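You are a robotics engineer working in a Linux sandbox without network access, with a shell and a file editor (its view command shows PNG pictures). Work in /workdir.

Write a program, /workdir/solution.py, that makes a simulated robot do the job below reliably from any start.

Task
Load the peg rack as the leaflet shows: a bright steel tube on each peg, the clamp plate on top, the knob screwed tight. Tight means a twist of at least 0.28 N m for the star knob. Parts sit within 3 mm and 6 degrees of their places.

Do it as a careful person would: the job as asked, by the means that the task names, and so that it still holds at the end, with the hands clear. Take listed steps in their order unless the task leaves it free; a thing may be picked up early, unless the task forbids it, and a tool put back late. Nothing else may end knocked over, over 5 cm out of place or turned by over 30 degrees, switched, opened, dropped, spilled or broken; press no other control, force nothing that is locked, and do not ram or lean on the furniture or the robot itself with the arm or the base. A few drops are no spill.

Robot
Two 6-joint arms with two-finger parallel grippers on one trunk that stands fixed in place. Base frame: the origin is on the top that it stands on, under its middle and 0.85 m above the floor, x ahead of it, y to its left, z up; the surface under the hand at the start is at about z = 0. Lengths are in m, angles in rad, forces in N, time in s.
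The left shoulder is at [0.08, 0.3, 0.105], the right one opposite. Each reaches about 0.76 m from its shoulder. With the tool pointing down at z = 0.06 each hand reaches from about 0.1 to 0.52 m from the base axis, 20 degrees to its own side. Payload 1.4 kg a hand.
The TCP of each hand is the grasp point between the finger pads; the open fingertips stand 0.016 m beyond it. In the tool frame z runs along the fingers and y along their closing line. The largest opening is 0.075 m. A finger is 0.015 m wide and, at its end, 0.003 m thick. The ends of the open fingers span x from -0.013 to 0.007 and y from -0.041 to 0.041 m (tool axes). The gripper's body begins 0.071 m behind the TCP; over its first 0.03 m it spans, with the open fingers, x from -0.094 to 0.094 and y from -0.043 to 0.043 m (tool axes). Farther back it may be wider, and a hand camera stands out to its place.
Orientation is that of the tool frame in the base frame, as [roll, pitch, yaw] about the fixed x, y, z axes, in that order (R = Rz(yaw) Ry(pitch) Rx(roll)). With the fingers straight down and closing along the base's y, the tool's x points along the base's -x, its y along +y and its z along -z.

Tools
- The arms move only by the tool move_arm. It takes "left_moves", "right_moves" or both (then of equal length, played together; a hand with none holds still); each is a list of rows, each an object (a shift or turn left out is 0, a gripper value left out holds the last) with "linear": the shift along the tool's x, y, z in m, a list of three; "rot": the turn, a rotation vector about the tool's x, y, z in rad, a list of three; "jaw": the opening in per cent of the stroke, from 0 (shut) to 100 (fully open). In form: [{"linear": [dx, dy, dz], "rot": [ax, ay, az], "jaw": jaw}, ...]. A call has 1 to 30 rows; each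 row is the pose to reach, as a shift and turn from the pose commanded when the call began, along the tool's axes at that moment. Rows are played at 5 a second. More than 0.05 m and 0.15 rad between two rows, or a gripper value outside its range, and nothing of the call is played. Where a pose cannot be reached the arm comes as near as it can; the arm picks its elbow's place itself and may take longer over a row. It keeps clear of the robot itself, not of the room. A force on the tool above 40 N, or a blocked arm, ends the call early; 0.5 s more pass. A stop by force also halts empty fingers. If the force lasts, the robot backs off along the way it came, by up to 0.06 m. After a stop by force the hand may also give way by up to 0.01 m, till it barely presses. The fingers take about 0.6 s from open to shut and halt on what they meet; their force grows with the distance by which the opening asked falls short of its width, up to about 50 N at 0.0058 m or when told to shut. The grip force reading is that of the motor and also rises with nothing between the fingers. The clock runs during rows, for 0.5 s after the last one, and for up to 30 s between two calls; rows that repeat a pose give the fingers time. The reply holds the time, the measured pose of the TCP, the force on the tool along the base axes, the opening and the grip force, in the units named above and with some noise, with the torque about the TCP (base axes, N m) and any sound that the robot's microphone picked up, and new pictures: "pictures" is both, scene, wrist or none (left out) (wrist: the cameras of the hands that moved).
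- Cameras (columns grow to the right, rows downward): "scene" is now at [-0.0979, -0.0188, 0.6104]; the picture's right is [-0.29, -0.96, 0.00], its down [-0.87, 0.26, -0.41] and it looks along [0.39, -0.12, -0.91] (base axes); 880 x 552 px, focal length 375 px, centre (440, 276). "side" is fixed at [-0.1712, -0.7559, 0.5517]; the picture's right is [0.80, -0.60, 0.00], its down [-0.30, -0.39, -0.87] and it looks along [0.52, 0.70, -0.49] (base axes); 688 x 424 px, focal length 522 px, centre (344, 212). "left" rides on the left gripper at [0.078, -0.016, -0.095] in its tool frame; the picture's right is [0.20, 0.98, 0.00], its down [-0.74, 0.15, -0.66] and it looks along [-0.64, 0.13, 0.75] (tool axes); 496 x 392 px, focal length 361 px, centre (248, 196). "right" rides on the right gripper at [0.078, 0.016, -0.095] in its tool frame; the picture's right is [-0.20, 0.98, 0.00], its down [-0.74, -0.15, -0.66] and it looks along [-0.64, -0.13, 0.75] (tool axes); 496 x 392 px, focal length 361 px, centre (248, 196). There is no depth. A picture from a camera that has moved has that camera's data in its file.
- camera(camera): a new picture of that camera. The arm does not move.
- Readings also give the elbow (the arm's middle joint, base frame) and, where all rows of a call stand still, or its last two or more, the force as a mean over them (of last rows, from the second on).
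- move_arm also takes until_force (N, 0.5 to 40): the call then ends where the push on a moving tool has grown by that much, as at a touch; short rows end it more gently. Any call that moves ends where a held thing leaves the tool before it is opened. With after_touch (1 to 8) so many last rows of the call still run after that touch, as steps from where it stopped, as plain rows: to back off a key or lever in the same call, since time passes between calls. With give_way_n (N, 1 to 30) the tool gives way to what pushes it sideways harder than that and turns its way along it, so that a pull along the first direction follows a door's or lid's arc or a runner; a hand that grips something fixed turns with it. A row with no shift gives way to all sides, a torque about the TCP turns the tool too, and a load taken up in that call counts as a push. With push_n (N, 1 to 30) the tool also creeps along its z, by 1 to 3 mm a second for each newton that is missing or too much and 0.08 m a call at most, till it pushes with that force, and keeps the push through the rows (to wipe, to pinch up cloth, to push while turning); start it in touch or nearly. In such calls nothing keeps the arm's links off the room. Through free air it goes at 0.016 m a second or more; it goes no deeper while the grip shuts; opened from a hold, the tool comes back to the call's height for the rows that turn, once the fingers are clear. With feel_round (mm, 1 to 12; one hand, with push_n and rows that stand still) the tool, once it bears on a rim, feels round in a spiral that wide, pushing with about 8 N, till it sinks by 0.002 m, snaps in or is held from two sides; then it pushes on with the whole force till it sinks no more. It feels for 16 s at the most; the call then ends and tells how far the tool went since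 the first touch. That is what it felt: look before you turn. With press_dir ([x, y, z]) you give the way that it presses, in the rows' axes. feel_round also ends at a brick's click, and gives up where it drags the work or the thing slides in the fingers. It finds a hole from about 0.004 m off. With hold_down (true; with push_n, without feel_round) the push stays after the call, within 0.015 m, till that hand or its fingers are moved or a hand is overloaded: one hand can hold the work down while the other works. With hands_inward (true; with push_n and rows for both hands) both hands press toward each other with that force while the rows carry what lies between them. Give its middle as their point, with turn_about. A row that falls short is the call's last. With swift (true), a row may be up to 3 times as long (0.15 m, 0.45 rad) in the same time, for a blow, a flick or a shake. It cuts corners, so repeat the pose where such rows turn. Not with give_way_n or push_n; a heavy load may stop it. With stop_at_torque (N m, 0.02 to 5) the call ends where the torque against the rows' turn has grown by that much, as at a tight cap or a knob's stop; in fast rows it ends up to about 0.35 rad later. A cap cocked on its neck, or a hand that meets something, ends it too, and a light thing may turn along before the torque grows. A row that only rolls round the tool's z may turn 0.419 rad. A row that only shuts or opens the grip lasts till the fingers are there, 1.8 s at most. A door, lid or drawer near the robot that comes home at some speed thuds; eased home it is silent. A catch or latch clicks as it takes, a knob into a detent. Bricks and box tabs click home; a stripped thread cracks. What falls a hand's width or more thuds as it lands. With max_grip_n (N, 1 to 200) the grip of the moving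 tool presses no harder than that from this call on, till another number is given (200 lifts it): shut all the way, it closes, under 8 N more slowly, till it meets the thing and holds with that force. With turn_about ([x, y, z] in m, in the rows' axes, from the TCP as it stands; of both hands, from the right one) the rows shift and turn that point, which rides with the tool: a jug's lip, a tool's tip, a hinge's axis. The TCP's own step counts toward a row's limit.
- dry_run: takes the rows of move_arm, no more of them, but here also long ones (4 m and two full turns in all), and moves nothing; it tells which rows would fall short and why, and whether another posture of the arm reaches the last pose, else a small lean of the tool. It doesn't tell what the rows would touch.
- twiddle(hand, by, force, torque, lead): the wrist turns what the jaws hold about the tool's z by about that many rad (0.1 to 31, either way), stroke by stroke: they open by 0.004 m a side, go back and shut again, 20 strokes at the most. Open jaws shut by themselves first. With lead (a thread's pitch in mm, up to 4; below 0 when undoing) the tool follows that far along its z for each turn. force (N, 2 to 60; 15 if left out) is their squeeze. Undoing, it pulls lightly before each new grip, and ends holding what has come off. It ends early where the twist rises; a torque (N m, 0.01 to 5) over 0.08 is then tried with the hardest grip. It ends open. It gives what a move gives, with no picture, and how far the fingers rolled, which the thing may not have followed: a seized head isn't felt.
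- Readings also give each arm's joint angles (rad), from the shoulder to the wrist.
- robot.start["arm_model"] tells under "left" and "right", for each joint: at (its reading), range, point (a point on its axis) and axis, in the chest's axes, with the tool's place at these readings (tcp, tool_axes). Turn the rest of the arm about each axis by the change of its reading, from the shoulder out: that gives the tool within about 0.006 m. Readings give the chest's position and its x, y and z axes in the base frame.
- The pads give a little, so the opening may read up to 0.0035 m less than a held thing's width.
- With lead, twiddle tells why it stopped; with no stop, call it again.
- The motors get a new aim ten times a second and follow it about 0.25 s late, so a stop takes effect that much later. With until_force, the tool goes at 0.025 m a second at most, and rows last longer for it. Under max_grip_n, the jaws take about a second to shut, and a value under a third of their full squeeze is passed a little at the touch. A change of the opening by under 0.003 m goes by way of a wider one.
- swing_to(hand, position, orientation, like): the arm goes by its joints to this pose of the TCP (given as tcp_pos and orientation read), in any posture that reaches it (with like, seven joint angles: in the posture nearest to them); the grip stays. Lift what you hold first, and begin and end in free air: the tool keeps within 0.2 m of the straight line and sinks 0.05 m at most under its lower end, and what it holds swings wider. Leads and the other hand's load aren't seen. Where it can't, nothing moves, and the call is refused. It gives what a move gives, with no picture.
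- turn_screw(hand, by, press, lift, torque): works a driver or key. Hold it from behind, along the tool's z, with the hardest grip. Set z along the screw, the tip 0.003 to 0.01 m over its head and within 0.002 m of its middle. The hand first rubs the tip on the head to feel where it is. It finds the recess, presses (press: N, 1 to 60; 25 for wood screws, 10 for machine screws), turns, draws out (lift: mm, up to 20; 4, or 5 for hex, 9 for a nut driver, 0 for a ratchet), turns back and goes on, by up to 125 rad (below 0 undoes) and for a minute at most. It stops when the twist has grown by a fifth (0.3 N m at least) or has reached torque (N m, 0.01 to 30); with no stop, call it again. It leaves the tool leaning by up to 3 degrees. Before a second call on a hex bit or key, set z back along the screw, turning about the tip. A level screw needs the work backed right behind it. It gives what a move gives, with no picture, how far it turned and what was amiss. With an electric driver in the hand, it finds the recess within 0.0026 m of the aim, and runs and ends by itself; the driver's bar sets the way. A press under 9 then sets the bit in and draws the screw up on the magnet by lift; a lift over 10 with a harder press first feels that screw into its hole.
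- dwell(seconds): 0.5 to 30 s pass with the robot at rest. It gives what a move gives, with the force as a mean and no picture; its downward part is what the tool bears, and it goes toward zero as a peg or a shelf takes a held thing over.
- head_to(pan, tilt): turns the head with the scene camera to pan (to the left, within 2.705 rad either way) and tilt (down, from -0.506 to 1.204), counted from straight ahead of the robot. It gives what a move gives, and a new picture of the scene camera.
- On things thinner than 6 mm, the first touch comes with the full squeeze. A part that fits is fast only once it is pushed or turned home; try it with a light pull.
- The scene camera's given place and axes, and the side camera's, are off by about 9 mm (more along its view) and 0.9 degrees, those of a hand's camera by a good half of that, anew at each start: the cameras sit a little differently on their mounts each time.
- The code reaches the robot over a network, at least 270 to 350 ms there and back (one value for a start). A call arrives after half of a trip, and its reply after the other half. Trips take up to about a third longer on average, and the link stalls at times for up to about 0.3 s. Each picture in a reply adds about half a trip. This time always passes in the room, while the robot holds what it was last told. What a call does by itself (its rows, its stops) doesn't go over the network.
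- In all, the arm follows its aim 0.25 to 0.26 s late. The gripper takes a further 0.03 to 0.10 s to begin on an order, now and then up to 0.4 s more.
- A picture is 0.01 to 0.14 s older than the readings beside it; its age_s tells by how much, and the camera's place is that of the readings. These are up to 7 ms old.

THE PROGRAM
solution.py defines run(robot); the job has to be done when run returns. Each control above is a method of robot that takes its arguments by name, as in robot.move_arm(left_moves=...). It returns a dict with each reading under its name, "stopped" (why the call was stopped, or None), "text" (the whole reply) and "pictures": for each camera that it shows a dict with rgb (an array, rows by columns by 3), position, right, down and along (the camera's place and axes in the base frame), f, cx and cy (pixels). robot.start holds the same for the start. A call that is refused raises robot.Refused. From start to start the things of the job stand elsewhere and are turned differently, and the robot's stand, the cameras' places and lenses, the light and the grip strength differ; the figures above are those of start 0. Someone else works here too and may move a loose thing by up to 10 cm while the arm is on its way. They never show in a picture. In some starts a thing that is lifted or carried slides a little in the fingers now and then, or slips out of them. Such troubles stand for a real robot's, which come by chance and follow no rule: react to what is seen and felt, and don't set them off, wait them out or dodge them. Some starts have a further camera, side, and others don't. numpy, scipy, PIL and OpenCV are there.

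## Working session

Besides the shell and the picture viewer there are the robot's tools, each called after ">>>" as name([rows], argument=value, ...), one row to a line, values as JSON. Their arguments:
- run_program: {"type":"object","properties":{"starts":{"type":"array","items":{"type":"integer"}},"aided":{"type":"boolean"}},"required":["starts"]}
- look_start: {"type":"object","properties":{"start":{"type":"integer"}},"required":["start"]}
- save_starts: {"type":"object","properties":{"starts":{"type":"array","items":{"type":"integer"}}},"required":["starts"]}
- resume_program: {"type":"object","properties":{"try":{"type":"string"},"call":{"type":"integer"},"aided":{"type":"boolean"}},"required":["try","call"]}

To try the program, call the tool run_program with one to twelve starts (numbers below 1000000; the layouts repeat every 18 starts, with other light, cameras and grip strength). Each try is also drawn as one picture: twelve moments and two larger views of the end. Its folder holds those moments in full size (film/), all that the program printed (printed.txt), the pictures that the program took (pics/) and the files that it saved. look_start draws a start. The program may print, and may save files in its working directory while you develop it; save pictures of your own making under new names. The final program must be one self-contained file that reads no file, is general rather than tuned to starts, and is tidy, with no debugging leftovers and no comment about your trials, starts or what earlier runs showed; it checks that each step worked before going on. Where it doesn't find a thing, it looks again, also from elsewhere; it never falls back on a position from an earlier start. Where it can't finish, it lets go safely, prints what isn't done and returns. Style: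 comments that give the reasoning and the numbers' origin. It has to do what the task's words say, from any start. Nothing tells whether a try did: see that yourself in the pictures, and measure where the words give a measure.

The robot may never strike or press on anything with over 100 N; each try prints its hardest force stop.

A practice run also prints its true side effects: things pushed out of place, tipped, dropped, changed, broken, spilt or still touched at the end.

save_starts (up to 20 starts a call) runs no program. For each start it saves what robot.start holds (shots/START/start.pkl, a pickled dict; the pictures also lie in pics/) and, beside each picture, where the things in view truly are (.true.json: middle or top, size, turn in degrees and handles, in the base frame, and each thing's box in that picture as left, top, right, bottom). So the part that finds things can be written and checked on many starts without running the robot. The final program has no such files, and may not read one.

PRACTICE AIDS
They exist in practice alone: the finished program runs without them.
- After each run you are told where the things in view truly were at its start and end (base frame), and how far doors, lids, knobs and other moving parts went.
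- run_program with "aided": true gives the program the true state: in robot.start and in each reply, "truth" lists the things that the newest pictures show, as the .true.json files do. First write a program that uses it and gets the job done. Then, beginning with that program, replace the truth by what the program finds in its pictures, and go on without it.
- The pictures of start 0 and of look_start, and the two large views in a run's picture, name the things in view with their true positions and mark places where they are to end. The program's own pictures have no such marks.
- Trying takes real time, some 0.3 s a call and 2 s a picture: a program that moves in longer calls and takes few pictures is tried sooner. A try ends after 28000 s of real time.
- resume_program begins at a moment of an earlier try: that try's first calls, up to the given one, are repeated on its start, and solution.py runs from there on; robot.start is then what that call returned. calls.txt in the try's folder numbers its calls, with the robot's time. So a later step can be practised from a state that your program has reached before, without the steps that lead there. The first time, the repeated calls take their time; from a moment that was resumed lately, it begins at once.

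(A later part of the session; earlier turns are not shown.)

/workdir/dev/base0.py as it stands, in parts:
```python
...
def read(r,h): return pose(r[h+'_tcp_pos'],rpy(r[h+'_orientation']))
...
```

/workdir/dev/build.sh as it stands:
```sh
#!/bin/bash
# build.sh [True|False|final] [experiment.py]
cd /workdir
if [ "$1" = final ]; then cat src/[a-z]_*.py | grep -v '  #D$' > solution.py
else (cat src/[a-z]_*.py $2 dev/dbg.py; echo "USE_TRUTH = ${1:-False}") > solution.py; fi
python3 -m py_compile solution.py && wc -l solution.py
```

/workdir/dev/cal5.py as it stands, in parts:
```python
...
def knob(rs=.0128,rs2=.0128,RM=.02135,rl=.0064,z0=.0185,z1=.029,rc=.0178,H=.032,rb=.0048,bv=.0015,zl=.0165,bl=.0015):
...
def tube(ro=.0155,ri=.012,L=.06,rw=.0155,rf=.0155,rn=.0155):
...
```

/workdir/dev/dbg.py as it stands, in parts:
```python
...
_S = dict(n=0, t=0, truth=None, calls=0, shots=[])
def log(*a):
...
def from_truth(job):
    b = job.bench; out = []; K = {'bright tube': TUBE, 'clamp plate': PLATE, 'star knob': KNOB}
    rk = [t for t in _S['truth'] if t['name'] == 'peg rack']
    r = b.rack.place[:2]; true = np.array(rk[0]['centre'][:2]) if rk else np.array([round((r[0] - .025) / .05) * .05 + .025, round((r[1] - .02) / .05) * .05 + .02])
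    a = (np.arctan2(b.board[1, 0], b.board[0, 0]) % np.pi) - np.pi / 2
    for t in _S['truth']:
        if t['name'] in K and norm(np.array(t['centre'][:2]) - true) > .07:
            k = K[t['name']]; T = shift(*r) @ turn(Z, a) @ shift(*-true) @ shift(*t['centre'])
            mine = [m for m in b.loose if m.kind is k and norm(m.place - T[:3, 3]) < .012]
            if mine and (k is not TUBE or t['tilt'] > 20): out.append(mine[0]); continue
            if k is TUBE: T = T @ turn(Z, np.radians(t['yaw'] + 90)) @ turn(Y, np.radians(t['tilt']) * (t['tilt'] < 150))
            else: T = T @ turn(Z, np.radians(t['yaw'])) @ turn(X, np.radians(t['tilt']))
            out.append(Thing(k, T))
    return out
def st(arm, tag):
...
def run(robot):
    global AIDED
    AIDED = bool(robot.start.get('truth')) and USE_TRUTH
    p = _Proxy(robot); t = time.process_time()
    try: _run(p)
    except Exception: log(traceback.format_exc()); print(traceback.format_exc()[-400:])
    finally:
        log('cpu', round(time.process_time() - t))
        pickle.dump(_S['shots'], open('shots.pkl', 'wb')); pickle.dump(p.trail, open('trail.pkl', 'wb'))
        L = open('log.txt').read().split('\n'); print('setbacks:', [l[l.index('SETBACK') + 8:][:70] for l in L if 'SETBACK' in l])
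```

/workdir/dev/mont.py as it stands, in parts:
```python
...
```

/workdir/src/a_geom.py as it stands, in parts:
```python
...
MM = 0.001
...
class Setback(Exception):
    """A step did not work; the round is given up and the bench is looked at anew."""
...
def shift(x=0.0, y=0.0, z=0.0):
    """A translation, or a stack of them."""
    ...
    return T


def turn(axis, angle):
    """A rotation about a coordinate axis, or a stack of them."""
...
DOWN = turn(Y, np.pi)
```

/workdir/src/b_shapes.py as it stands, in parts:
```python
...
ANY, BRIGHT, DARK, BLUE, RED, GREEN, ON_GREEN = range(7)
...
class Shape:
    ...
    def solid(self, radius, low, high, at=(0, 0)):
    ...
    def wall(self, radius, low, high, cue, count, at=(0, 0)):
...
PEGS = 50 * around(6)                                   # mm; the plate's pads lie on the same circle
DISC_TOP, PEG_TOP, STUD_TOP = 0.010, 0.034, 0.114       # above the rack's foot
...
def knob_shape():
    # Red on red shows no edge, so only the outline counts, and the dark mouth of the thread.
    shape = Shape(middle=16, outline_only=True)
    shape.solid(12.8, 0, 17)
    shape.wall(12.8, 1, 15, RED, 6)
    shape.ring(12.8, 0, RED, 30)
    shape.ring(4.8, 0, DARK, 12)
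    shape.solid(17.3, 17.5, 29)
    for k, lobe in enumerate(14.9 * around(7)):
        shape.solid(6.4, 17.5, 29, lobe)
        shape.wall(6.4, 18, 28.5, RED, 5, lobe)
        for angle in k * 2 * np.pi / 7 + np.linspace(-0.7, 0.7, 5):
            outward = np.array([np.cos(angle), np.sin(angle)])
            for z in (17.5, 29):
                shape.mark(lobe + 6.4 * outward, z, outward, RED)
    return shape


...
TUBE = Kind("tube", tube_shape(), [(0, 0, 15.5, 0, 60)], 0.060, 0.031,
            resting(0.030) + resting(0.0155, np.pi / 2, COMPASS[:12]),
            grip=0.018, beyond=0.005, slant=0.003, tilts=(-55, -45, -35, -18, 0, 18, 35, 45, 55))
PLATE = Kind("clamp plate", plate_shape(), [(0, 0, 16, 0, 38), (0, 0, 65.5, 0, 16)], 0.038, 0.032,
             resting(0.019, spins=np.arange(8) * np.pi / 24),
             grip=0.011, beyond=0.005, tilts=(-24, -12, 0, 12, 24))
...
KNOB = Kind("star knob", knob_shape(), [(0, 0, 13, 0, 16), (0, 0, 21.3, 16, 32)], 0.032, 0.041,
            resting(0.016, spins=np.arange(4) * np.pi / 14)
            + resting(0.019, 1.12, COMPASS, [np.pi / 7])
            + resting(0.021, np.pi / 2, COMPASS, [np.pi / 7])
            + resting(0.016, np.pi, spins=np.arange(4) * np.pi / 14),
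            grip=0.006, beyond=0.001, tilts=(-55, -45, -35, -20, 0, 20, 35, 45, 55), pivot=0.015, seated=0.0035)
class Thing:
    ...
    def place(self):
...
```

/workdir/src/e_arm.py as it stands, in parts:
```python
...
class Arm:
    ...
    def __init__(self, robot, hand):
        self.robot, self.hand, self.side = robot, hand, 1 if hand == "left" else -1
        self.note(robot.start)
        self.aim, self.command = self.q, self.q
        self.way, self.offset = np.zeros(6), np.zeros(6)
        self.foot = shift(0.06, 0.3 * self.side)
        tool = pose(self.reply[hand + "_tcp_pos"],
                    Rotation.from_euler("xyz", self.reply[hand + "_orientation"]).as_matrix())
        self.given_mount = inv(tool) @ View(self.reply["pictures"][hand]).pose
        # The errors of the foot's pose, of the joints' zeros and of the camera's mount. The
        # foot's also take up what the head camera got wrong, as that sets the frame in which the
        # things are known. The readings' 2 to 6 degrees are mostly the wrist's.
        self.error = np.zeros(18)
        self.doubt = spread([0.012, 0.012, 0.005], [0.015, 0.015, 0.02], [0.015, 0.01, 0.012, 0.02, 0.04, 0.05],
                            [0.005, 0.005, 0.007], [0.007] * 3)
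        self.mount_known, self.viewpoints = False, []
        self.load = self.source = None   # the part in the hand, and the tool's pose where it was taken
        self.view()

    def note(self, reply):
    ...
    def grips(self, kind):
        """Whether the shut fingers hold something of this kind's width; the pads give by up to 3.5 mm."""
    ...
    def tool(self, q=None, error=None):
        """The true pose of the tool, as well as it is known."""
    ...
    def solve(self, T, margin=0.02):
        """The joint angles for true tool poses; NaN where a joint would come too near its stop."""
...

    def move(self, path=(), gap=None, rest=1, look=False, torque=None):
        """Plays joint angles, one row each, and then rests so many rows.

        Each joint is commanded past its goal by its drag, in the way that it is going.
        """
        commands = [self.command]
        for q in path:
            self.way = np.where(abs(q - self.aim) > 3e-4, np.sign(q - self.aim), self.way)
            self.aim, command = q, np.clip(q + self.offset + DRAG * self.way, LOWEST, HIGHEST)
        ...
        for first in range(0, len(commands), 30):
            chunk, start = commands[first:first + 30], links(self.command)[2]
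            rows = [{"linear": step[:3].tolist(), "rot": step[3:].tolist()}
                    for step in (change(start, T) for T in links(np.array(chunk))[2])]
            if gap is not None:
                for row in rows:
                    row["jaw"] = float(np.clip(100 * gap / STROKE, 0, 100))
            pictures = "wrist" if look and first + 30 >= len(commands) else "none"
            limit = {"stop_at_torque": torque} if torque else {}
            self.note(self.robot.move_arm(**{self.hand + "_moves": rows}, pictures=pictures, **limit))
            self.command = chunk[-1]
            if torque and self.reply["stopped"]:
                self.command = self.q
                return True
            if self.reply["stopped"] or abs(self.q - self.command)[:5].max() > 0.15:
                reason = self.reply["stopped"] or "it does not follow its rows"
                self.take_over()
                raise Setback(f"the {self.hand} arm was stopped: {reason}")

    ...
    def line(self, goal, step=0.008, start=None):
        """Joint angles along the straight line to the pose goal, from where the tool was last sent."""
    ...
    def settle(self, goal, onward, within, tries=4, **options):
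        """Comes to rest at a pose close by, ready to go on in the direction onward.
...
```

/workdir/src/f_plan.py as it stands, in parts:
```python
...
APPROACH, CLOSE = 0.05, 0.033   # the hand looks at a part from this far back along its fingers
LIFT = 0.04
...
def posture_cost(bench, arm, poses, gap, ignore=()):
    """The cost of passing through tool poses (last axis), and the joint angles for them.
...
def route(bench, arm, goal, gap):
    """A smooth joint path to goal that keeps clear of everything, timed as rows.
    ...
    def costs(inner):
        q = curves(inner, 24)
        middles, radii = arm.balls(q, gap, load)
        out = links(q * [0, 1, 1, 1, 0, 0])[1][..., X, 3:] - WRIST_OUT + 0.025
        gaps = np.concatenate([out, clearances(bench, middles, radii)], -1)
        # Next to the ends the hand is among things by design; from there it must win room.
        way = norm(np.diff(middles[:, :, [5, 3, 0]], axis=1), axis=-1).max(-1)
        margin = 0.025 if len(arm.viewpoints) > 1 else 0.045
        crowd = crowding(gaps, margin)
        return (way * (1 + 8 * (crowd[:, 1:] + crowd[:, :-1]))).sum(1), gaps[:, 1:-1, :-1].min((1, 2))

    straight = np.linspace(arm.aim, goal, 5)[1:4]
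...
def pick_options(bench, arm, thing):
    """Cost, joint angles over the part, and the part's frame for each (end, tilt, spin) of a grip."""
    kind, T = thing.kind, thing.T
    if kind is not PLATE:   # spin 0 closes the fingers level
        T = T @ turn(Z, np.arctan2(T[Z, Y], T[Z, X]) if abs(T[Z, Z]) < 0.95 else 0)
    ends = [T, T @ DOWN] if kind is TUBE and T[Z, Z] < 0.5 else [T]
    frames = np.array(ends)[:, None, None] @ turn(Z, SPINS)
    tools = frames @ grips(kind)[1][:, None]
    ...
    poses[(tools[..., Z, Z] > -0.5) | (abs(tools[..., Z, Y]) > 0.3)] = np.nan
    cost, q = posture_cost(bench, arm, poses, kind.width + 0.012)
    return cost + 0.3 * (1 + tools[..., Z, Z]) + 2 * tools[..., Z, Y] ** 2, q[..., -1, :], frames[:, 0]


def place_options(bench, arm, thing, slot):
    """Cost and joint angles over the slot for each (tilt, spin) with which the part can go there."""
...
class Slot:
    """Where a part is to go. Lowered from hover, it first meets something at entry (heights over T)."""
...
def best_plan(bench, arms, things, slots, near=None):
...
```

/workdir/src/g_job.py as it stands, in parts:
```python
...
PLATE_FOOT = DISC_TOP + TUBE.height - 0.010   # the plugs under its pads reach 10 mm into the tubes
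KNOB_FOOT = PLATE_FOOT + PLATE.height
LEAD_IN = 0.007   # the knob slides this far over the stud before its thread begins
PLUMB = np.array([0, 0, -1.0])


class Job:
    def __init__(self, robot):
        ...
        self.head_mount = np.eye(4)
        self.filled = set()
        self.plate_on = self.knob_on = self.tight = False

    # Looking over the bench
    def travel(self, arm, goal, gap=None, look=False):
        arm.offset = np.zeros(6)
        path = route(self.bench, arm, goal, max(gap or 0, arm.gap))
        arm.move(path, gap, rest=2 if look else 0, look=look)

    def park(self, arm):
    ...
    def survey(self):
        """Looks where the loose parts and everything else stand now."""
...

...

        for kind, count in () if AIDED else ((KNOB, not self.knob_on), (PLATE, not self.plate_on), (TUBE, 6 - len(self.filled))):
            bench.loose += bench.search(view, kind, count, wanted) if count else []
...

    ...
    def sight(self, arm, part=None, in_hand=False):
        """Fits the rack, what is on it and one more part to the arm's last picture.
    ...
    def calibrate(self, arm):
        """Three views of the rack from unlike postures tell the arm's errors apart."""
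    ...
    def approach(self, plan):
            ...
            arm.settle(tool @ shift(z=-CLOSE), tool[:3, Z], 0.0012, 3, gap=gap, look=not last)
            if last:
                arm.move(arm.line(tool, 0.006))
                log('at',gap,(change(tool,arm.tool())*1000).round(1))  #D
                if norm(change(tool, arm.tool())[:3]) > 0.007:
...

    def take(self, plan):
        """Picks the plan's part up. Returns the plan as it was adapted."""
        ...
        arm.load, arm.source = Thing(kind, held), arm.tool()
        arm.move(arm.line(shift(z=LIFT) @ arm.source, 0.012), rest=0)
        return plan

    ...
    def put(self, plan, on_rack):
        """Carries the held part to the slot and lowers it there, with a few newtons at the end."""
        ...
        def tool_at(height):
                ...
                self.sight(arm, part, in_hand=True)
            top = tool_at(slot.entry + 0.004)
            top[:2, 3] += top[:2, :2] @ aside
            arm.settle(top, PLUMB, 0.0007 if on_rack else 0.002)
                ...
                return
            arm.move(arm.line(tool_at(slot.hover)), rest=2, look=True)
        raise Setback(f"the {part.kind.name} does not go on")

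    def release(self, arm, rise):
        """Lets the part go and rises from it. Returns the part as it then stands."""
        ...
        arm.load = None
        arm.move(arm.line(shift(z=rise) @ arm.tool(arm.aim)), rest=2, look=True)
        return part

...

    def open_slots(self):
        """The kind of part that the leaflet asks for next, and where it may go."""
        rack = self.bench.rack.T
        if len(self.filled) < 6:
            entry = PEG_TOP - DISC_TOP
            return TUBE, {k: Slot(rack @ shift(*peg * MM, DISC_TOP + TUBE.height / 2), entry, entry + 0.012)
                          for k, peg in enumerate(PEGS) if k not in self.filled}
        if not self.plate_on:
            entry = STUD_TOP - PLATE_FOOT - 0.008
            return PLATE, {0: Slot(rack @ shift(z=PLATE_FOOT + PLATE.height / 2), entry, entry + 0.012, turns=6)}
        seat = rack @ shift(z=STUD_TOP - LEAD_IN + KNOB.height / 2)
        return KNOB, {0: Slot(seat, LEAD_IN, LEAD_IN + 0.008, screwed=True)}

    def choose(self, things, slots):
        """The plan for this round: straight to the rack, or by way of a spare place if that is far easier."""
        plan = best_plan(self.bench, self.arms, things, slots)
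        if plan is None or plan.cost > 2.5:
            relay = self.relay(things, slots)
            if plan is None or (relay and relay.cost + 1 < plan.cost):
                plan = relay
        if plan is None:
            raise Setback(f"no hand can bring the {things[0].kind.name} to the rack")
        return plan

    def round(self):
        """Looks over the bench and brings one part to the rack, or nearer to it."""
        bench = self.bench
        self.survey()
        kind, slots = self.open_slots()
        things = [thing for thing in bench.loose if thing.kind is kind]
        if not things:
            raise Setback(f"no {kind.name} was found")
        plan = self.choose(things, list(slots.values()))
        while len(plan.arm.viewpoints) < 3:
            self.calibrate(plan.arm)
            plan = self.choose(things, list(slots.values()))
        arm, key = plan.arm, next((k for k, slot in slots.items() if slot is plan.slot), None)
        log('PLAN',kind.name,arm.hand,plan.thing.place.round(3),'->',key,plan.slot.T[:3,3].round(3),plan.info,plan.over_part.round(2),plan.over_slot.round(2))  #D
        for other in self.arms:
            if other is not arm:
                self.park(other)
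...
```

```bash
cd /workdir && rm -f v/m.png; python3 dev/mont.py v/m.png 2 0.8 runs/018_start12/d015_again.jpg runs/018_start12/d017_again.jpg runs/018_start12/d077_sight.jpg runs/018_start12/d153_sight.jpg; cat dev/cal5.py | head -70
```

```text
from cal4 import *
def knob(rs=.0128,rs2=.0128,RM=.02135,rl=.0064,z0=.0185,z1=.029,rc=.0178,H=.032,rb=.0048,bv=.0015,zl=.0165,bl=.0015):
    s=Shape();s.sil=1;R=RM-rl;s.solid(min(rs,rs2),0,.017);s.ring(rs,0,'red',30,tag=1);s.wall(rs2,.001,.015,'red',6,tag=2);s.solid(rc,z0,z1);s.solid(rc-.001,zl,H);s.ring(rb,0,'dark',16,tag=9)
    for a in np.arange(7)*2*np.pi/7:
        p=R*np.array([np.cos(a),np.sin(a)]);s.solid(rl,z0,z1,p);s.solid(rl-bv,z1-.001,H,p);s.solid(rl-bl,zl,z0+.001,p);s.wall(rl,z0+.001,z1-.001,'red',5,p,tag=3)
        for z,t,r in((z0,4,rl),(z1,5,rl),(H,6,rl-bv),(zl,7,rl-bl)):
            for b in a+np.array([-.7,-.35,0,.35,.7]):
                c,n=np.cos(b),np.sin(b);s.fixed.append((p[0]+r*c,p[1]+r*n,z,-n,c,0,c,n,(z>.024)*2-1,*CUES['red'],0,t))
    return s.done()
def plate(R=.05,rp=.0155,zp=.016,rh=.015,zh=.038,rb=.0054,wa=.007,za=.015,rw=.015,rf=.0155,rn=.015):
    s=Shape();s.solid(.015,.01,zh);s.ring(rh,zh,'any',36,half=-1,tag=1);s.ring(rn,zh,'bright',36,half=1,tag=7);s.ring(rb,zh,'dark',20,tag=2);s.wall(rw,.017,zh,'any',4,tag=5)
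    for d in HEX:
        s.solid(.0155,zp-.004,zp,d*R);s.ring(rp,zp,'any',28,d*R,half=-1,tag=3);s.ring(rf,zp,'any',28,d*R,half=1,tag=6);n=np.array([-d[1],d[0]])
        for k in(-1,1): s.line([*(d*.016+k*n*wa),za],[*(d*.035+k*n*wa),za],[*(k*n),0],'bright',5,tag=4)
    return s.done()
def tube(ro=.0155,ri=.012,L=.06,rw=.0155,rf=.0155,rn=.0155):
    s=Shape();s.solid(.0155,0,L);s.ring(ro,L,'any',36,half=-1,tag=1);s.ring(rn,L,'any',36,half=1,tag=5);s.ring(ri,L,'dark',36,tag=2);s.wall(rw,0,L,'any',16,tag=3);s.ring(rf,0,'any',36,half=1,tag=4)
    return s.done()
if __name__=='__main__':
  ims=[]
  if 'k' in sys.argv[1]:
    V=[];sh=knob()
    for s,c,tilt in((4,[.178,-.387,.019],64),(9,[.287,-.77,.021],90)):
        for f in sorted(glob.glob(f'../runs/006_start{s}/pics/*right.png'))[1:]:
            v=view(f,s,'right');m=((v.img[...,0]-v.img[...,1]>40)&v.free);ys,xs=np.nonzero(m)
            if len(xs)<500:continue
            d=np.linalg.norm(c-v.pose[:3,3]);ray=np.r_[(np.array([xs.mean(),ys.mean()])-v.c)/v.f,1];p=ray/np.linalg.norm(ray)*d;best=(0,)
            for yaw in np.arange(12)*np.pi/6:
                for sp in(0,.45):
                    T=pose(p,v.pose[:3,:3].T@Rz(yaw)@Ry(np.radians(tilt))@Rz(sp))@pose([0,0,-.02],np.eye(3))
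                    x,q,e=v.fit([sh],lambda x:[T@nudge(x)],np.zeros(6),[.01]*3+[.3]*3,(5,3,2,1.5,1))
                    if q>best[0]:best=(q,T@nudge(x))
            v.T=best[1];V.append(v)
    bundle(knob,V,('H','RM','rc'),[.01]*3+[.3]*3)
    ims+=[crop(v,v.e) for v in V[5:9]]
  if 'p' in sys.argv[1]:
    V=[];sh=plate()
    for s,d,c,yaw in((3,'003_start3',[.318,-.203,.012],177),(7,'004_start7',[.225,-.15,.012],-70)):
      for h in SIDE:
        for f in sorted(glob.glob(f'../runs/{d}/pics/*{h}.png'))[1 if s==3 else 5:]:
            v=view(f,s,h);T=inv(v.pose)@pose(c,Rz(np.radians(yaw)))
            if len(v.edges([sh],[T])['uv'])<170 or T[2,3]>.33:continue
            d_=search(v,sh,T,50);T=inv(nudge(np.array([0,0,0,d_[1],-d_[0],0])))@T
            x,q,e=v.fit([sh],lambda x:[T@nudge(x)],np.zeros(6),[.01]*3+[.1]*3,(5,3,2,1.5,1));v.T=T@nudge(x);V.append(v)
    bundle(plate,V,('R','zh'),[.01]*3+[.3]*3)
    ims+=[cv2.resize(crop(v,v.e,110,3),(660,660),interpolation=cv2.INTER_AREA) for v in (V[0],V[-1])]
  if 't' in sys.argv[1]:
    V=[];sh=tube()
    for s,d in((3,'003_start3'),(4,'004_start4'),(9,'004_start9'),(7,'004_start7'),(6,'004_start6')):
      TT=[x for x in json.load(open(f'../shots/{s}/pics/000_scene.true.json'))['things'] if x['name']=='bright tube' and x['tilt']==0]
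      for h in SIDE:
        for f in sorted(glob.glob(f'../runs/{d}/pics/*{h}.png'))[1 if s==3 else 5:]:
          for t in TT:
            v=View(loadpic(f));T=inv(v.pose)@pose(np.array(t['centre'])-[0,0,.03],np.eye(3))
            if not .05<T[2,3]<.25 or len(v.edges([sh],[T])['uv'])<100:continue
            v=view(f,s,h)
            d_=search(v,sh,T,40);T=inv(nudge(np.array([0,0,0,d_[1],-d_[0],0])))@T
            x,q,e=v.fit([sh],lambda x:[T@nudge(x)],np.zeros(6),[.01]*3+[.03]*3,(5,3,2,1.5,1));v.T=T@nudge(x)
            if q>.5 and len(e['uv'])>95:V.append(v)
    bundle(tube,V,('L','rw'),[.01]*3+[.03]*3)
    ims+=[crop(v,v.e) for v in V[:4]]
  big=[i for i in ims if i.shape[0]>400];small=[i for i in ims if i.shape[0]<=400]
  mont(small,'../v/a.png',4);a=cv2.imread('../v/a.png');cv2.imwrite('../v/a.png',np.vstack([a,np.hstack(big)]))
```

View /workdir/v/m.png

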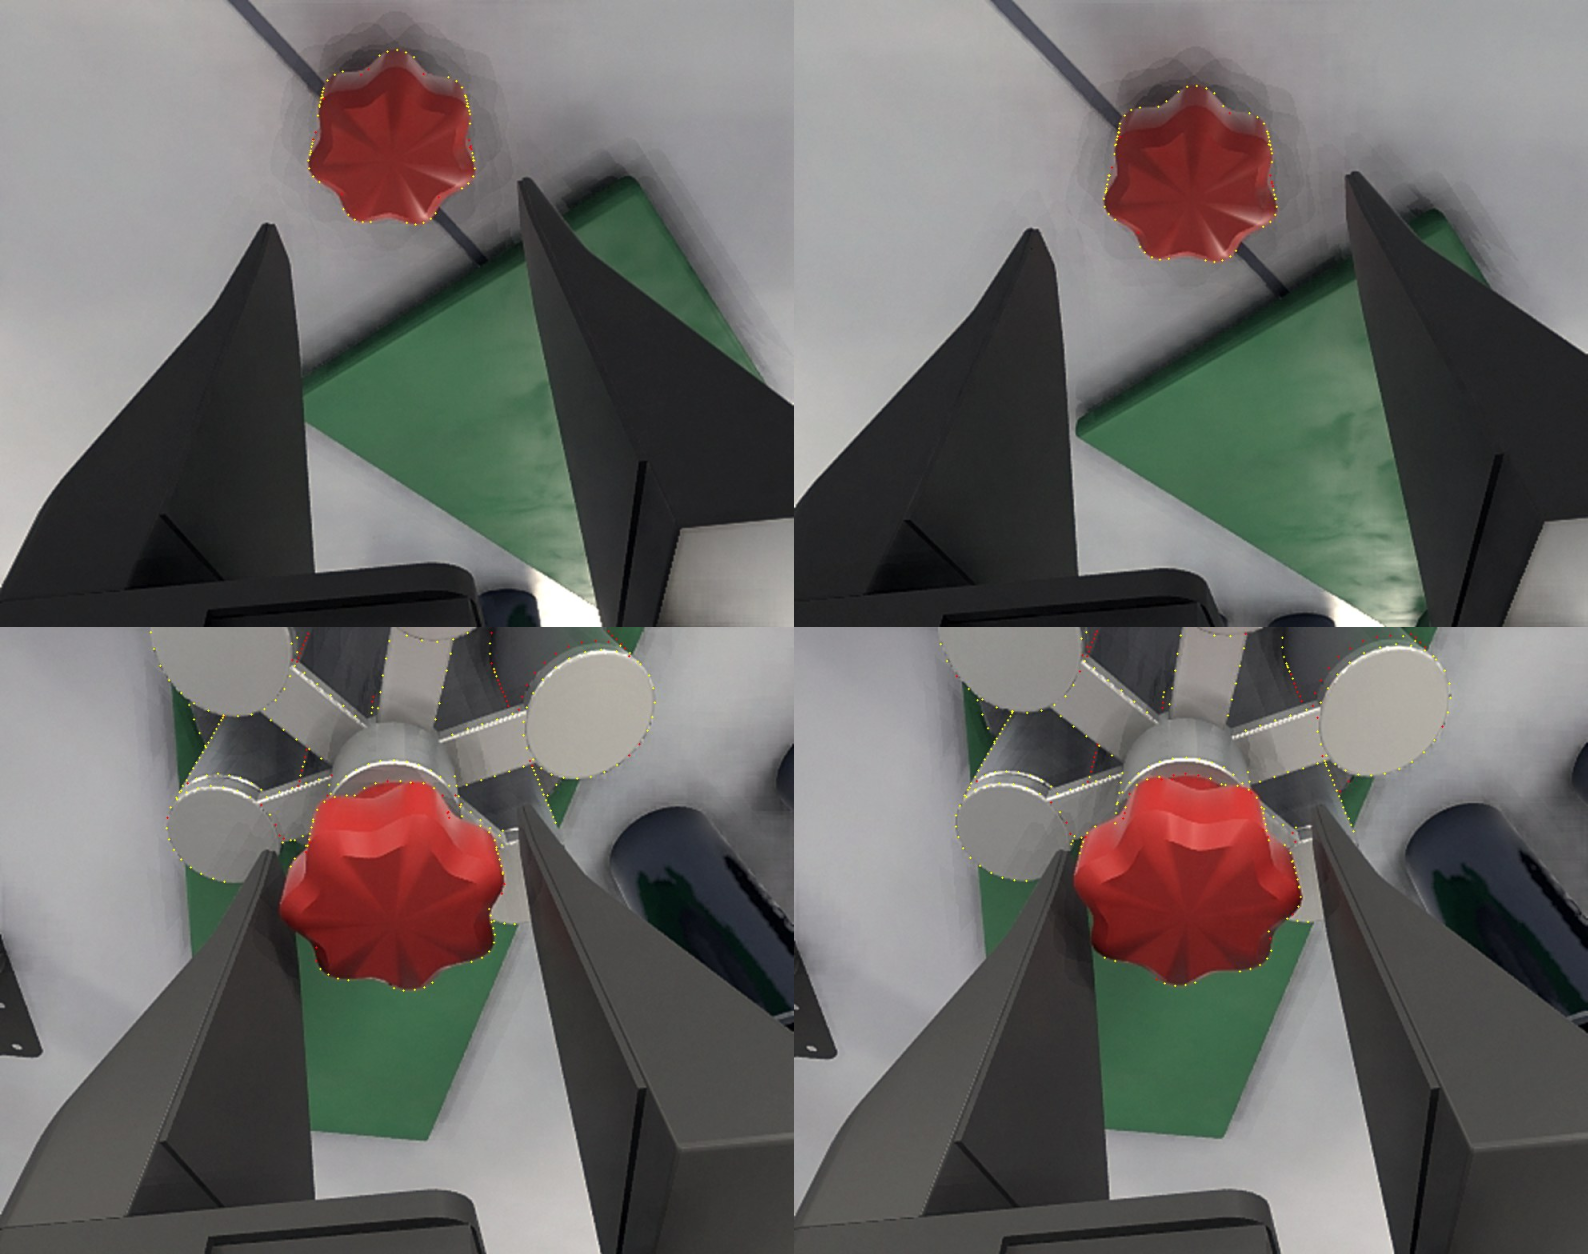

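```bash
cd /workdir && cp -r src /tmp/src_bak1 && python3 - <<'E'
s=open('src/b_shapes.py').read()
s=s.replace("""    shape.solid(12.8, 0, 17)
    shape.wall(12.8, 1, 15, RED, 6)""","""    shape.solid(12.8, 0, 19)
    shape.wall(12.8, 1, 16, RED, 6)""")
s=s.replace("shape.solid(17.3, 17.5, 29)","shape.solid(17.3, 19.5, 31)").replace("shape.solid(6.4, 17.5, 29, lobe)","shape.solid(6.4, 19.5, 31, lobe)").replace("shape.wall(6.4, 18, 28.5, RED, 5, lobe)","shape.wall(6.4, 20, 30.5, RED, 5, lobe)").replace("for z in (17.5, 29):","for z in (19.5, 31):")
open('src/b_shapes.py','w').write(s)

s=open('src/e_arm.py').read()
s=s.replace("def move(self, path=(), gap=None, rest=1, look=False, torque=None):","def move(self, path=(), gap=None, rest=1, look=False):")
s=s.replace("""            limit = {"stop_at_torque": torque} if torque else {}
""","").replace("pictures=pictures, **limit))","pictures=pictures))")
s=s.replace("""            if torque and self.reply["stopped"]:
                self.command = self.q
                return True
""","")
s=s.replace("""        self.load = self.source = None   # the part in the hand, and the tool's pose where it was taken
""","""        self.load = self.source = None   # the part in the hand, and the tool's pose where it was taken
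        self.refuge = None               # during close work, the pose in free air to draw back to
""")
open('src/e_arm.py','w').write(s)

s=open('src/f_plan.py').read()
s=s.replace("""        return (way * (1 + 8 * (crowd[:, 1:] + crowd[:, :-1]))).sum(1), gaps[:, 1:-1, :-1].min((1, 2))
""","""        least = gaps[:, 1:-1, :-1] - np.minimum(gaps[:, :1, :-1], 0)   # no tighter than it stands now
        return (way * (1 + 8 * (crowd[:, 1:] + crowd[:, :-1]))).sum(1), least.min((1, 2))
""")
s=s.replace("""    cost, q = posture_cost(bench, arm, poses, kind.width + 0.012)
    return cost + 0.3""","""    cost, q = posture_cost(bench, arm, poses, kind.width + 0.012)
    for failed in arm.failures:   # what has not worked is tried again only when there is nothing else
        cost = cost + 2 * np.exp(-2 * norm(q[..., -1, :] - failed, axis=-1))
    return cost + 0.3""")
open('src/f_plan.py','w').write(s)
s=open('src/e_arm.py').read()
s=s.replace("self.mount_known, self.viewpoints = False, []","self.mount_known, self.viewpoints, self.failures = False, [], []")
open('src/e_arm.py','w').write(s)

s=open('src/g_job.py').read()
a=s.index("    def open_slots(self):")
s=s[:a]+'''    def open_slots(self):
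        """The kind of part that the leaflet asks for next, and where it may go."""
        rack, mounted = self.bench.rack.T, self.bench.mounted
        if self.missing(TUBE):
            seats = [rack @ shift(*peg * MM, DISC_TOP + TUBE.height / 2) for peg in PEGS]
            entry = PEG_TOP - DISC_TOP
            return TUBE, [Slot(seat, entry, entry + 0.012) for seat in seats
                          if all(norm(tube.place - seat[:3, 3]) > 0.02 for tube in mounted)]
        if self.missing(PLATE):
            entry = STUD_TOP - PLATE_FOOT - 0.008
            return PLATE, [Slot(rack @ shift(z=PLATE_FOOT + PLATE.height / 2), entry, entry + 0.012, turns=6)]
        seat = rack @ shift(z=STUD_TOP - LEAD_IN + KNOB.height / 2)
        return KNOB, [Slot(seat, LEAD_IN, LEAD_IN + 0.008, screwed=True)]

    def choose(self, things, slots):
        """The plan for this round: straight to the rack, or by way of a spare place if that is far easier."""
        plan = best_plan(self.bench, self.arms, things, slots)
        if plan is None or plan.cost > 2.5:
            relay = self.relay(things, slots)
            if plan is None or (relay and relay.cost + 1 < plan.cost):
                plan = relay
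        if plan is None:
            raise Setback(f"no hand can bring the {things[0].kind.name} to the rack")
        return plan

    def round(self):
        """Looks over the bench and brings one part to the rack, or nearer to it."""
        bench = self.bench
        self.survey()
        kind, slots = self.open_slots()
        things = [thing for thing in bench.loose if thing.kind is kind]
        if not things:
            raise Setback(f"no {kind.name} was found")
        if kind is KNOB and norm(things[0].place - slots[0].T[:3, 3]) < 0.015:
            return self.screw(self.back_to_knob(things[0], slots[0]), things[0])
        plan = self.choose(things, slots)
        while len(plan.arm.viewpoints) < 3:
            self.calibrate(plan.arm)
            plan = self.choose(things, slots)
        arm, slot = plan.arm, plan.slot
        log('PLAN',kind.name,arm.hand,plan.thing.place.round(3),'->',slot in slots,plan.slot.T[:3,3].round(3),plan.info,plan.over_part.round(2),plan.over_slot.round(2))  #D
        for other in self.arms:
            if other is not arm:
                self.park(other)
        arm.failures.append(plan.over_part)
        self.put(self.take(plan), slot in slots)
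        arm.failures.pop()
        if slot not in slots:
            bench.loose.append(self.release(arm))
        elif kind is KNOB:
            self.screw(arm, Thing(KNOB, slot.T))
        else:
            self.release(arm)
            part = Thing(kind, slot.T)
            self.sight(arm, part)
            log('seated',((part.T-plan.slot.T)[:3,3]*1000).round(1))  #D
            if part.place[Z] > slot.T[Z, 3] + 0.004:
                raise Setback(f"the {kind.name} sits too high")
            bench.mounted.append(Thing(kind, slot.T))

    # Screwing the knob down

    def about_stud(self, angle, sink=0.0):
        """The motion that turns something clockwise about the stud and lowers it."""
        rack = self.bench.rack.T
        return rack @ shift(z=-sink) @ turn(Z, -angle) @ inv(rack)

    def stroke(self, arm):
        """Turns the gripped knob as far as the wrist can. Returns whether it has come tight.

        The robot's own stop on torque is set off by the joints' friction, so the turn is made in
        steps, each so short that it could not take the twist past TWIST_AIM.
        """
        start, angle, strained = arm.tool(arm.aim), 0.0, 0.0
        twist = 0.0
        while twist < TWIST_ENOUGH:
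            step = (TWIST_AIM - twist) / TWIST_RATE
            angle += step
            q = arm.solve(self.about_stud(angle, PITCH * angle / (2 * np.pi)) @ start)
            if np.isnan(q).any():
                return False
            arm.move([q])
            self.twists.append(arm.reply[arm.hand + "_ft_torque"][Z])
            twist = max(self.twists[-1] - min(np.median(self.twists), 0.25), 0)
            if twist > .1: st(arm,'twist %.2f'%twist)  #D
            strained = strained + step if twist > 0.15 else 0
            if strained > 0.8:
                raise Setback("the rack turns with the knob")
        return True

    def screw(self, arm, knob):
        """Screws the knob down stroke by stroke. The hand holds it or is round it to begin with."""
        bench = self.bench
        seat = bench.rack.place[Z] + KNOB_FOOT + KNOB.height / 2
        for _ in range(60):
            tight = arm.load is not None and self.stroke(arm)
            arm.load = None
            arm.move(gap=KNOB.width + 0.016, rest=3, look=True)
            self.sight(arm, knob)
            log('knob',((knob.place-[*bench.rack.place[:2],seat])*1000).round(1),np.round(self.twists[-4:],2),[(t['centre'], t['yaw'], t['tilt']) for t in _S['truth'] or [] if t['name'] == 'star knob'])  #D
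            if tight:
                if knob.place[Z] > seat + 0.003:
                    raise Setback("the star knob binds before it is down")
                bench.mounted.append(knob)
                return self.withdraw(arm)
            # Back with open fingers, as far as the wrist goes; then a light push helps the thread catch.
            heading = arm.tool()[:2, Y]
            level = (shift(*bench.rack.place[:2], knob.place[Z]) @ turn(Z, np.arctan2(-heading[X], heading[Y]))
                     @ shift(z=KNOB.grip) @ DOWN @ shift(z=-KNOB.beyond))
            back = arm.solve(self.about_stud(-0.12 * np.arange(40)) @ level, 0.04)
            back = back[np.isfinite(back[:, 0])][:1] if np.isnan(back[:2]).all() else back[~np.isnan(back[:, 0]).cumsum().astype(bool)]
            arm.move(back, rest=0)
            arm.settle(arm.tool(arm.aim), PLUMB, 0.0015, 2)
            arm.refuge = shift(z=LEAD_IN + 0.008) @ arm.tool(arm.aim)
            arm.move(gap=0, rest=2)
            if not arm.grips(KNOB):
                raise Setback("the fingers missed the star knob")
            arm.load, arm.source = Thing(KNOB, inv(arm.tool()) @ knob.T), None
        raise Setback("the star knob does not come tight")

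    def back_to_knob(self, knob, slot):
        """Brings a hand round the knob that sits on the stud. Returns its arm."""
        options = [(*place_options(self.bench, arm, knob, slot), arm) for arm in self.arms]
        cost, q, arm = min(options, key=lambda option: option[0].min())
        if np.isinf(cost.min()):
            raise Setback("no hand can turn the star knob")
        self.calibrate(arm)
        self.travel(arm, q.reshape(-1, 6)[cost.argmin()], KNOB.width + 0.016, look=True)
        self.sight(arm, knob)
        return arm

    # When something has gone wrong

    def withdraw(self, arm):
        """Draws a hand back from close work."""
        refuge, arm.refuge = arm.refuge, None
        if refuge is not None:
            arm.move(arm.line(refuge), rest=2, look=True)

    def recover(self, arm):
        """Leaves the hand empty and in free air. A part goes back to where it was taken from."""
        if arm.load and arm.grips(arm.load.kind) and arm.source is not None:
            self.withdraw(arm)
            self.travel(arm, arm.line(arm.source, start=shift(z=LIFT) @ arm.source)[0])
            arm.move(arm.line(arm.source, 0.004))
            arm.refuge = arm.source @ shift(z=-APPROACH)
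        arm.move(gap=max(arm.gap, TUBE.width) + 0.008, rest=4)
        arm.load = None
        self.withdraw(arm)

    def missing(self, kind):
        """How many parts of a kind are not yet in their places."""
        return (len(PEGS) if kind is TUBE else 1) - sum(thing.kind is kind for thing in self.bench.mounted)


def run(robot):
    job = Job(robot)

    def attempt(step, *arguments):
        try:
            step(*arguments)
            return True
        except (Setback, robot.Refused) as setback:
            print("Setback:", setback)
            log('SETBACK',setback)  #D
            return False

    setbacks = 0 if attempt(job.begin) else PATIENCE
    while job.missing(KNOB) and setbacks < PATIENCE:
        if not attempt(job.round):
            setbacks += 1
            for arm in job.arms:
                any(attempt(job.recover, arm) for _ in range(3))
    for arm in job.arms:
        attempt(job.park, arm)
    left = [f"{job.missing(kind)} {kind.name}" for kind in (TUBE, PLATE, KNOB) if job.missing(kind)]
    print("Not in place: " + ", ".join(left) if left else "The rack is loaded and the knob is tight.")
'''
s=s.replace('''PLUMB = np.array([0, 0, -1.0])
''','''PITCH = 0.0015
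# Twists in N m, over what the wrist reads while the knob runs free. Once the knob is down they
# grow by TWIST_RATE for each radian. The task asks for 0.28, and from 0.7 on the loose rack turns.
TWIST_ENOUGH, TWIST_AIM, TWIST_RATE = 0.40, 0.52, 1.6
PLUMB = np.array([0, 0, -1.0])
PATIENCE = 6   # setbacks after which the job is given up
''')
s=s.replace('''        self.filled = set()
        self.plate_on = self.knob_on = self.tight = False
''','''        self.twists = []
''')
s=s.replace("((KNOB, not self.knob_on), (PLATE, not self.plate_on), (TUBE, 6 - len(self.filled)))","[(k, self.missing(k)) for k in (KNOB, PLATE, TUBE)]")
s=s.replace('''        arm.offset = np.zeros(6)
        path = route(''','''        arm.offset, arm.refuge = np.zeros(6), None
        path = route(''')
s=s.replace('''            if last:
                arm.move(arm.line(tool, 0.006))''','''            if last:
                arm.refuge = tool @ shift(z=-APPROACH)
                arm.move(arm.line(tool, 0.006))''')
s=s.replace('''        arm.move(arm.line(shift(z=LIFT) @ arm.source, 0.012), rest=0)
''','''        arm.refuge = shift(z=LIFT) @ arm.source
        arm.move(arm.line(arm.refuge, 0.012), rest=0)
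''')
s=s.replace('''            top = tool_at(slot.entry + 0.004)
''','''            top, arm.refuge = tool_at(slot.entry + 0.004), tool_at(slot.hover)
''')
s=s.replace('''            arm.move(arm.line(tool_at(slot.hover)), rest=2, look=True)
        raise''','''            self.withdraw(arm)
        raise''')
s=s.replace('''    def release(self, arm, rise):''','''    def release(self, arm):''').replace('''        arm.move(arm.line(shift(z=rise) @ arm.tool(arm.aim)), rest=2, look=True)
''','''        self.withdraw(arm)
''')
open('src/g_job.py','w').write(s)
s=open('dev/dbg.py').read()
s=s.replace("if t['name'] in K and norm(np.array(t['centre'][:2]) - true) > .07:","if t['name'] in K and (norm(np.array(t['centre'][:2]) - true) > .07 or t['name'] == 'star knob'):")
s=s.replace("        L = open('log.txt').read().split('\\n'); print('setbacks:', [l[l.index('SETBACK') + 8:][:70] for l in L if 'SETBACK' in l])\n","")
open('dev/dbg.py','w').write(s)
E
dev/build.sh True
```

```text
1623 solution.py
```

>>> run_program(starts=[12,5,6], aided=true)

```text
start 12: the program ran to its end; ended at 193 s after 59 calls; force stops 0; side effects: none; picture: runs/019_start12/film.png
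truly, at the start (base frame, m): bright tube middle [0.373, 0.038, 0.03], turned 58.0 degrees; bright tube middle [0.165, 0.02, 0.03], turned 149.0 degrees; bright tube middle [0.198, 0.227, 0.03], turned 161.0 degrees; bright tube middle [0.335, 0.224, 0.03], turned -168.0 degrees; bright tube middle [0.178, 0.136, 0.03], turned 38.0 degrees; bright tube middle [0.407, 0.097, 0.03], turned -102.0 degrees; clamp plate middle [0.216, -0.333, 0.031], turned 33.0 degrees; star knob middle [0.239, -0.501, 0.016], turned -69.0 degrees; black cylinder middle [0.461, -0.236, 0.059], turned 58.0 degrees; loose back film margin middle [0.423, 0.401, 0.169], turned to -0.0 degrees (shut -100.0, open 100.0); black cylinder middle [0.41, -0.183, 0.059], turned 21.0 degrees; black cylinder middle [0.512, -0.181, 0.059], turned 95.0 degrees; wooden dowel middle [0.323, 0.44, 0.049], turned -55.0 degrees; emergency stop button middle [0.287, 0.436, 0.145], slid to 0.0 (shut 0.0, open 0.005); black cylinder middle [0.46, -0.13, 0.059], turned -16.0 degrees; teach pendant middle [0.379, 0.522, 0.101], turned -90.0 degrees
truly, at the end (base frame, m): bright tube middle [0.373, 0.038, 0.03], turned 58.0 degrees; bright tube middle [0.232, -0.106, 0.052], turned 167.0 degrees; bright tube middle [0.198, 0.227, 0.03], turned 161.0 degrees; bright tube middle [0.335, 0.224, 0.03], turned -168.0 degrees; bright tube middle [0.178, 0.136, 0.03], turned 38.0 degrees; bright tube middle [0.407, 0.097, 0.03], turned -102.0 degrees; clamp plate middle [0.216, -0.333, 0.031], turned 33.0 degrees; star knob middle [0.239, -0.501, 0.016], turned -69.0 degrees
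truly, parts that move: loose back film margin turns from -100 (shut) to 100 (open) degrees: -0 at the start, -0 to -0 on the way, -0 at the end; emergency stop button slides from 0 (shut) to 5 (open) mm: 0 at the start, 0 to 0 on the way, 0 at the end
Setback: the right arm was stopped: stopped in row 4 (right hand): the held thing left the tool; the commanded pose is now the measured one
Setback: the left hand cannot get a view of the rack
Setback: the left hand cannot get a view of the rack
Setback: the left hand cannot get a view of the rack
Setback: the left hand cannot get a view of the rack
Setback: the left hand cannot get a view of the rack
Not in place: 5 tube, 1 clamp plate, 1 star knob

start 5: the program ran to its end; ended at 891 s after 325 calls; force stops 0; side effects: none; picture: runs/019_start5/film.png
truly, at the start (base frame, m): bright tube middle [0.172, 0.193, 0.03], turned 123.0 degrees; bright tube middle [0.147, -0.033, 0.03], turned -179.0 degrees; bright tube middle [0.396, 0.24, 0.03], turned 12.0 degrees; bright tube middle [0.417, 0.123, 0.03], turned -177.0 degrees; bright tube middle [0.153, 0.025, 0.03], turned -144.0 degrees; bright tube middle [0.253, 0.33, 0.03], turned -38.0 degrees; clamp plate middle [0.204, -0.196, 0.028], turned 1.0 degrees; star knob middle [0.33, -0.187, 0.028], turned -57.0 degrees; black cylinder middle [0.461, -0.136, 0.059], turned 58.0 degrees; loose back film margin middle [0.423, 0.501, 0.169], turned to -0.0 degrees (shut -100.0, open 100.0); black cylinder middle [0.41, -0.083, 0.059], turned 21.0 degrees; black cylinder middle [0.512, -0.081, 0.059], turned 95.0 degrees; emergency stop button middle [0.287, 0.536, 0.145], slid to 0.0 (shut 0.0, open 0.005); black cylinder middle [0.563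, 0.078, 0.059], turned -90.0 degrees; black cylinder middle [0.46, -0.03, 0.059], turned -16.0 degrees; black cylinder middle [0.509, 0.024, 0.059], turned -53.0 degrees
truly, at the end (base frame, m): bright tube middle [0.231, -0.054, 0.052], turned 93.0 degrees; bright tube middle [0.274, -0.079, 0.052], turned -169.0 degrees; bright tube middle [0.275, 0.021, 0.052], turned -29.0 degrees; bright tube middle [0.318, -0.005, 0.052], turned -179.0 degrees; bright tube middle [0.232, -0.005, 0.052], turned -144.0 degrees; bright tube middle [0.318, -0.055, 0.052], turned -29.0 degrees; clamp plate middle [0.275, -0.03, 0.091], turned 90.0 degrees; star knob middle [0.275, -0.03, 0.126], turned 135.0 degrees
truly, parts that move: loose back film margin turns from -100 (shut) to 100 (open) degrees: -0 at the start, -0 to -0 on the way, -0 at the end; emergency stop button slides from 0 (shut) to 5 (open) mm: 0 at the start, 0 to 0 on the way, 0 at the end; loose front film margin turns from -100 (shut) to 100 (open) degrees: 0.1 at the start, 0.1 to 0.1 on the way, 0.1 at the end
The rack is loaded and the knob is tight.

start 6: the program ran to its end; ended at 734 s after 229 calls; force stops 1, the hardest at 41 N; side effects: none; picture: runs/019_start6/film.png
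truly, at the start (base frame, m): bright tube middle [0.201, 0.509, 0.03], turned -89.0 degrees; bright tube middle [0.151, 0.458, 0.03], turned -58.0 degrees; bright tube middle [0.383, 0.242, 0.03], turned -112.0 degrees; bright tube middle [0.324, 0.358, 0.042], turned 62.0 degrees; bright tube middle [0.287, 0.538, 0.03], turned 158.0 degrees; bright tube middle [0.309, 0.445, 0.042], turned -134.0 degrees; clamp plate middle [0.164, -0.002, 0.026], turned 130.0 degrees; star knob middle [0.209, -0.183, 0.016], turned -3.0 degrees; black cylinder middle [0.509, 0.224, 0.059], turned -53.0 degrees; black cylinder middle [0.46, 0.17, 0.059], turned -16.0 degrees; black cylinder middle [0.563, 0.278, 0.059], turned -90.0 degrees; black cylinder middle [0.41, 0.117, 0.059], turned 21.0 degrees; peg rack middle [0.275, 0.17, 0.069], turned -90.0 degrees; green kit board middle [0.275, 0.17, 0.006], turned -90.0 degrees; black cylinder middle [0.512, 0.119, 0.059], turned 95.0 degrees; black cylinder middle [0.461, 0.064, 0.059], turned 58.0 degrees
truly, at the end (base frame, m): bright tube middle [0.233, 0.193, 0.052], turned 179.0 degrees; bright tube middle [0.233, 0.144, 0.052], turned 123.0 degrees; bright tube middle [0.319, 0.195, 0.052], turned -119.0 degrees; bright tube middle [0.275, 0.219, 0.052], turned 52.0 degrees; bright tube middle [0.286, 0.535, 0.03], turned 145.0 degrees; bright tube middle [0.278, 0.119, 0.052], turned 152.0 degrees; clamp plate middle [0.164, -0.002, 0.026], turned 130.0 degrees; star knob middle [0.209, -0.183, 0.016], turned -3.0 degrees
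truly, parts that move: loose back film margin turns from -100 (shut) to 100 (open) degrees: -0 at the start, -0 to -0 on the way, -0 at the end; emergency stop button slides from 0 (shut) to 5 (open) mm: 0 at the start, 0 to 0 on the way, 0 at the end; loose front film margin turns from -100 (shut) to 100 (open) degrees: 0.1 at the start, 0.1 to 0.1 on the way, 0.1 at the end
Setback: the tube is not seen where it should be
Setback: the left arm was stopped: stopped in row 6 (left hand): the force on the tool passed its limit at 41 N (the readings are from after the stop); the commanded pose is now the measured one
Setback: the left arm was stopped: stopped in row 10 (left hand): the held thing left the tool; the commanded pose is now the measured one
Setback: the tube does not stay where it is
Setback: the left camera does not make out the rack
Setback: the left arm was stopped: stopped in row 1 (left hand): the held thing left the tool; the commanded pose is now the measured one
Setback: the left arm was stopped: stopped in row 1 (left hand): the held thing left the tool; the commanded pose is now the measured one
Not in place: 1 tube, 1 clamp plate, 1 star knob
```

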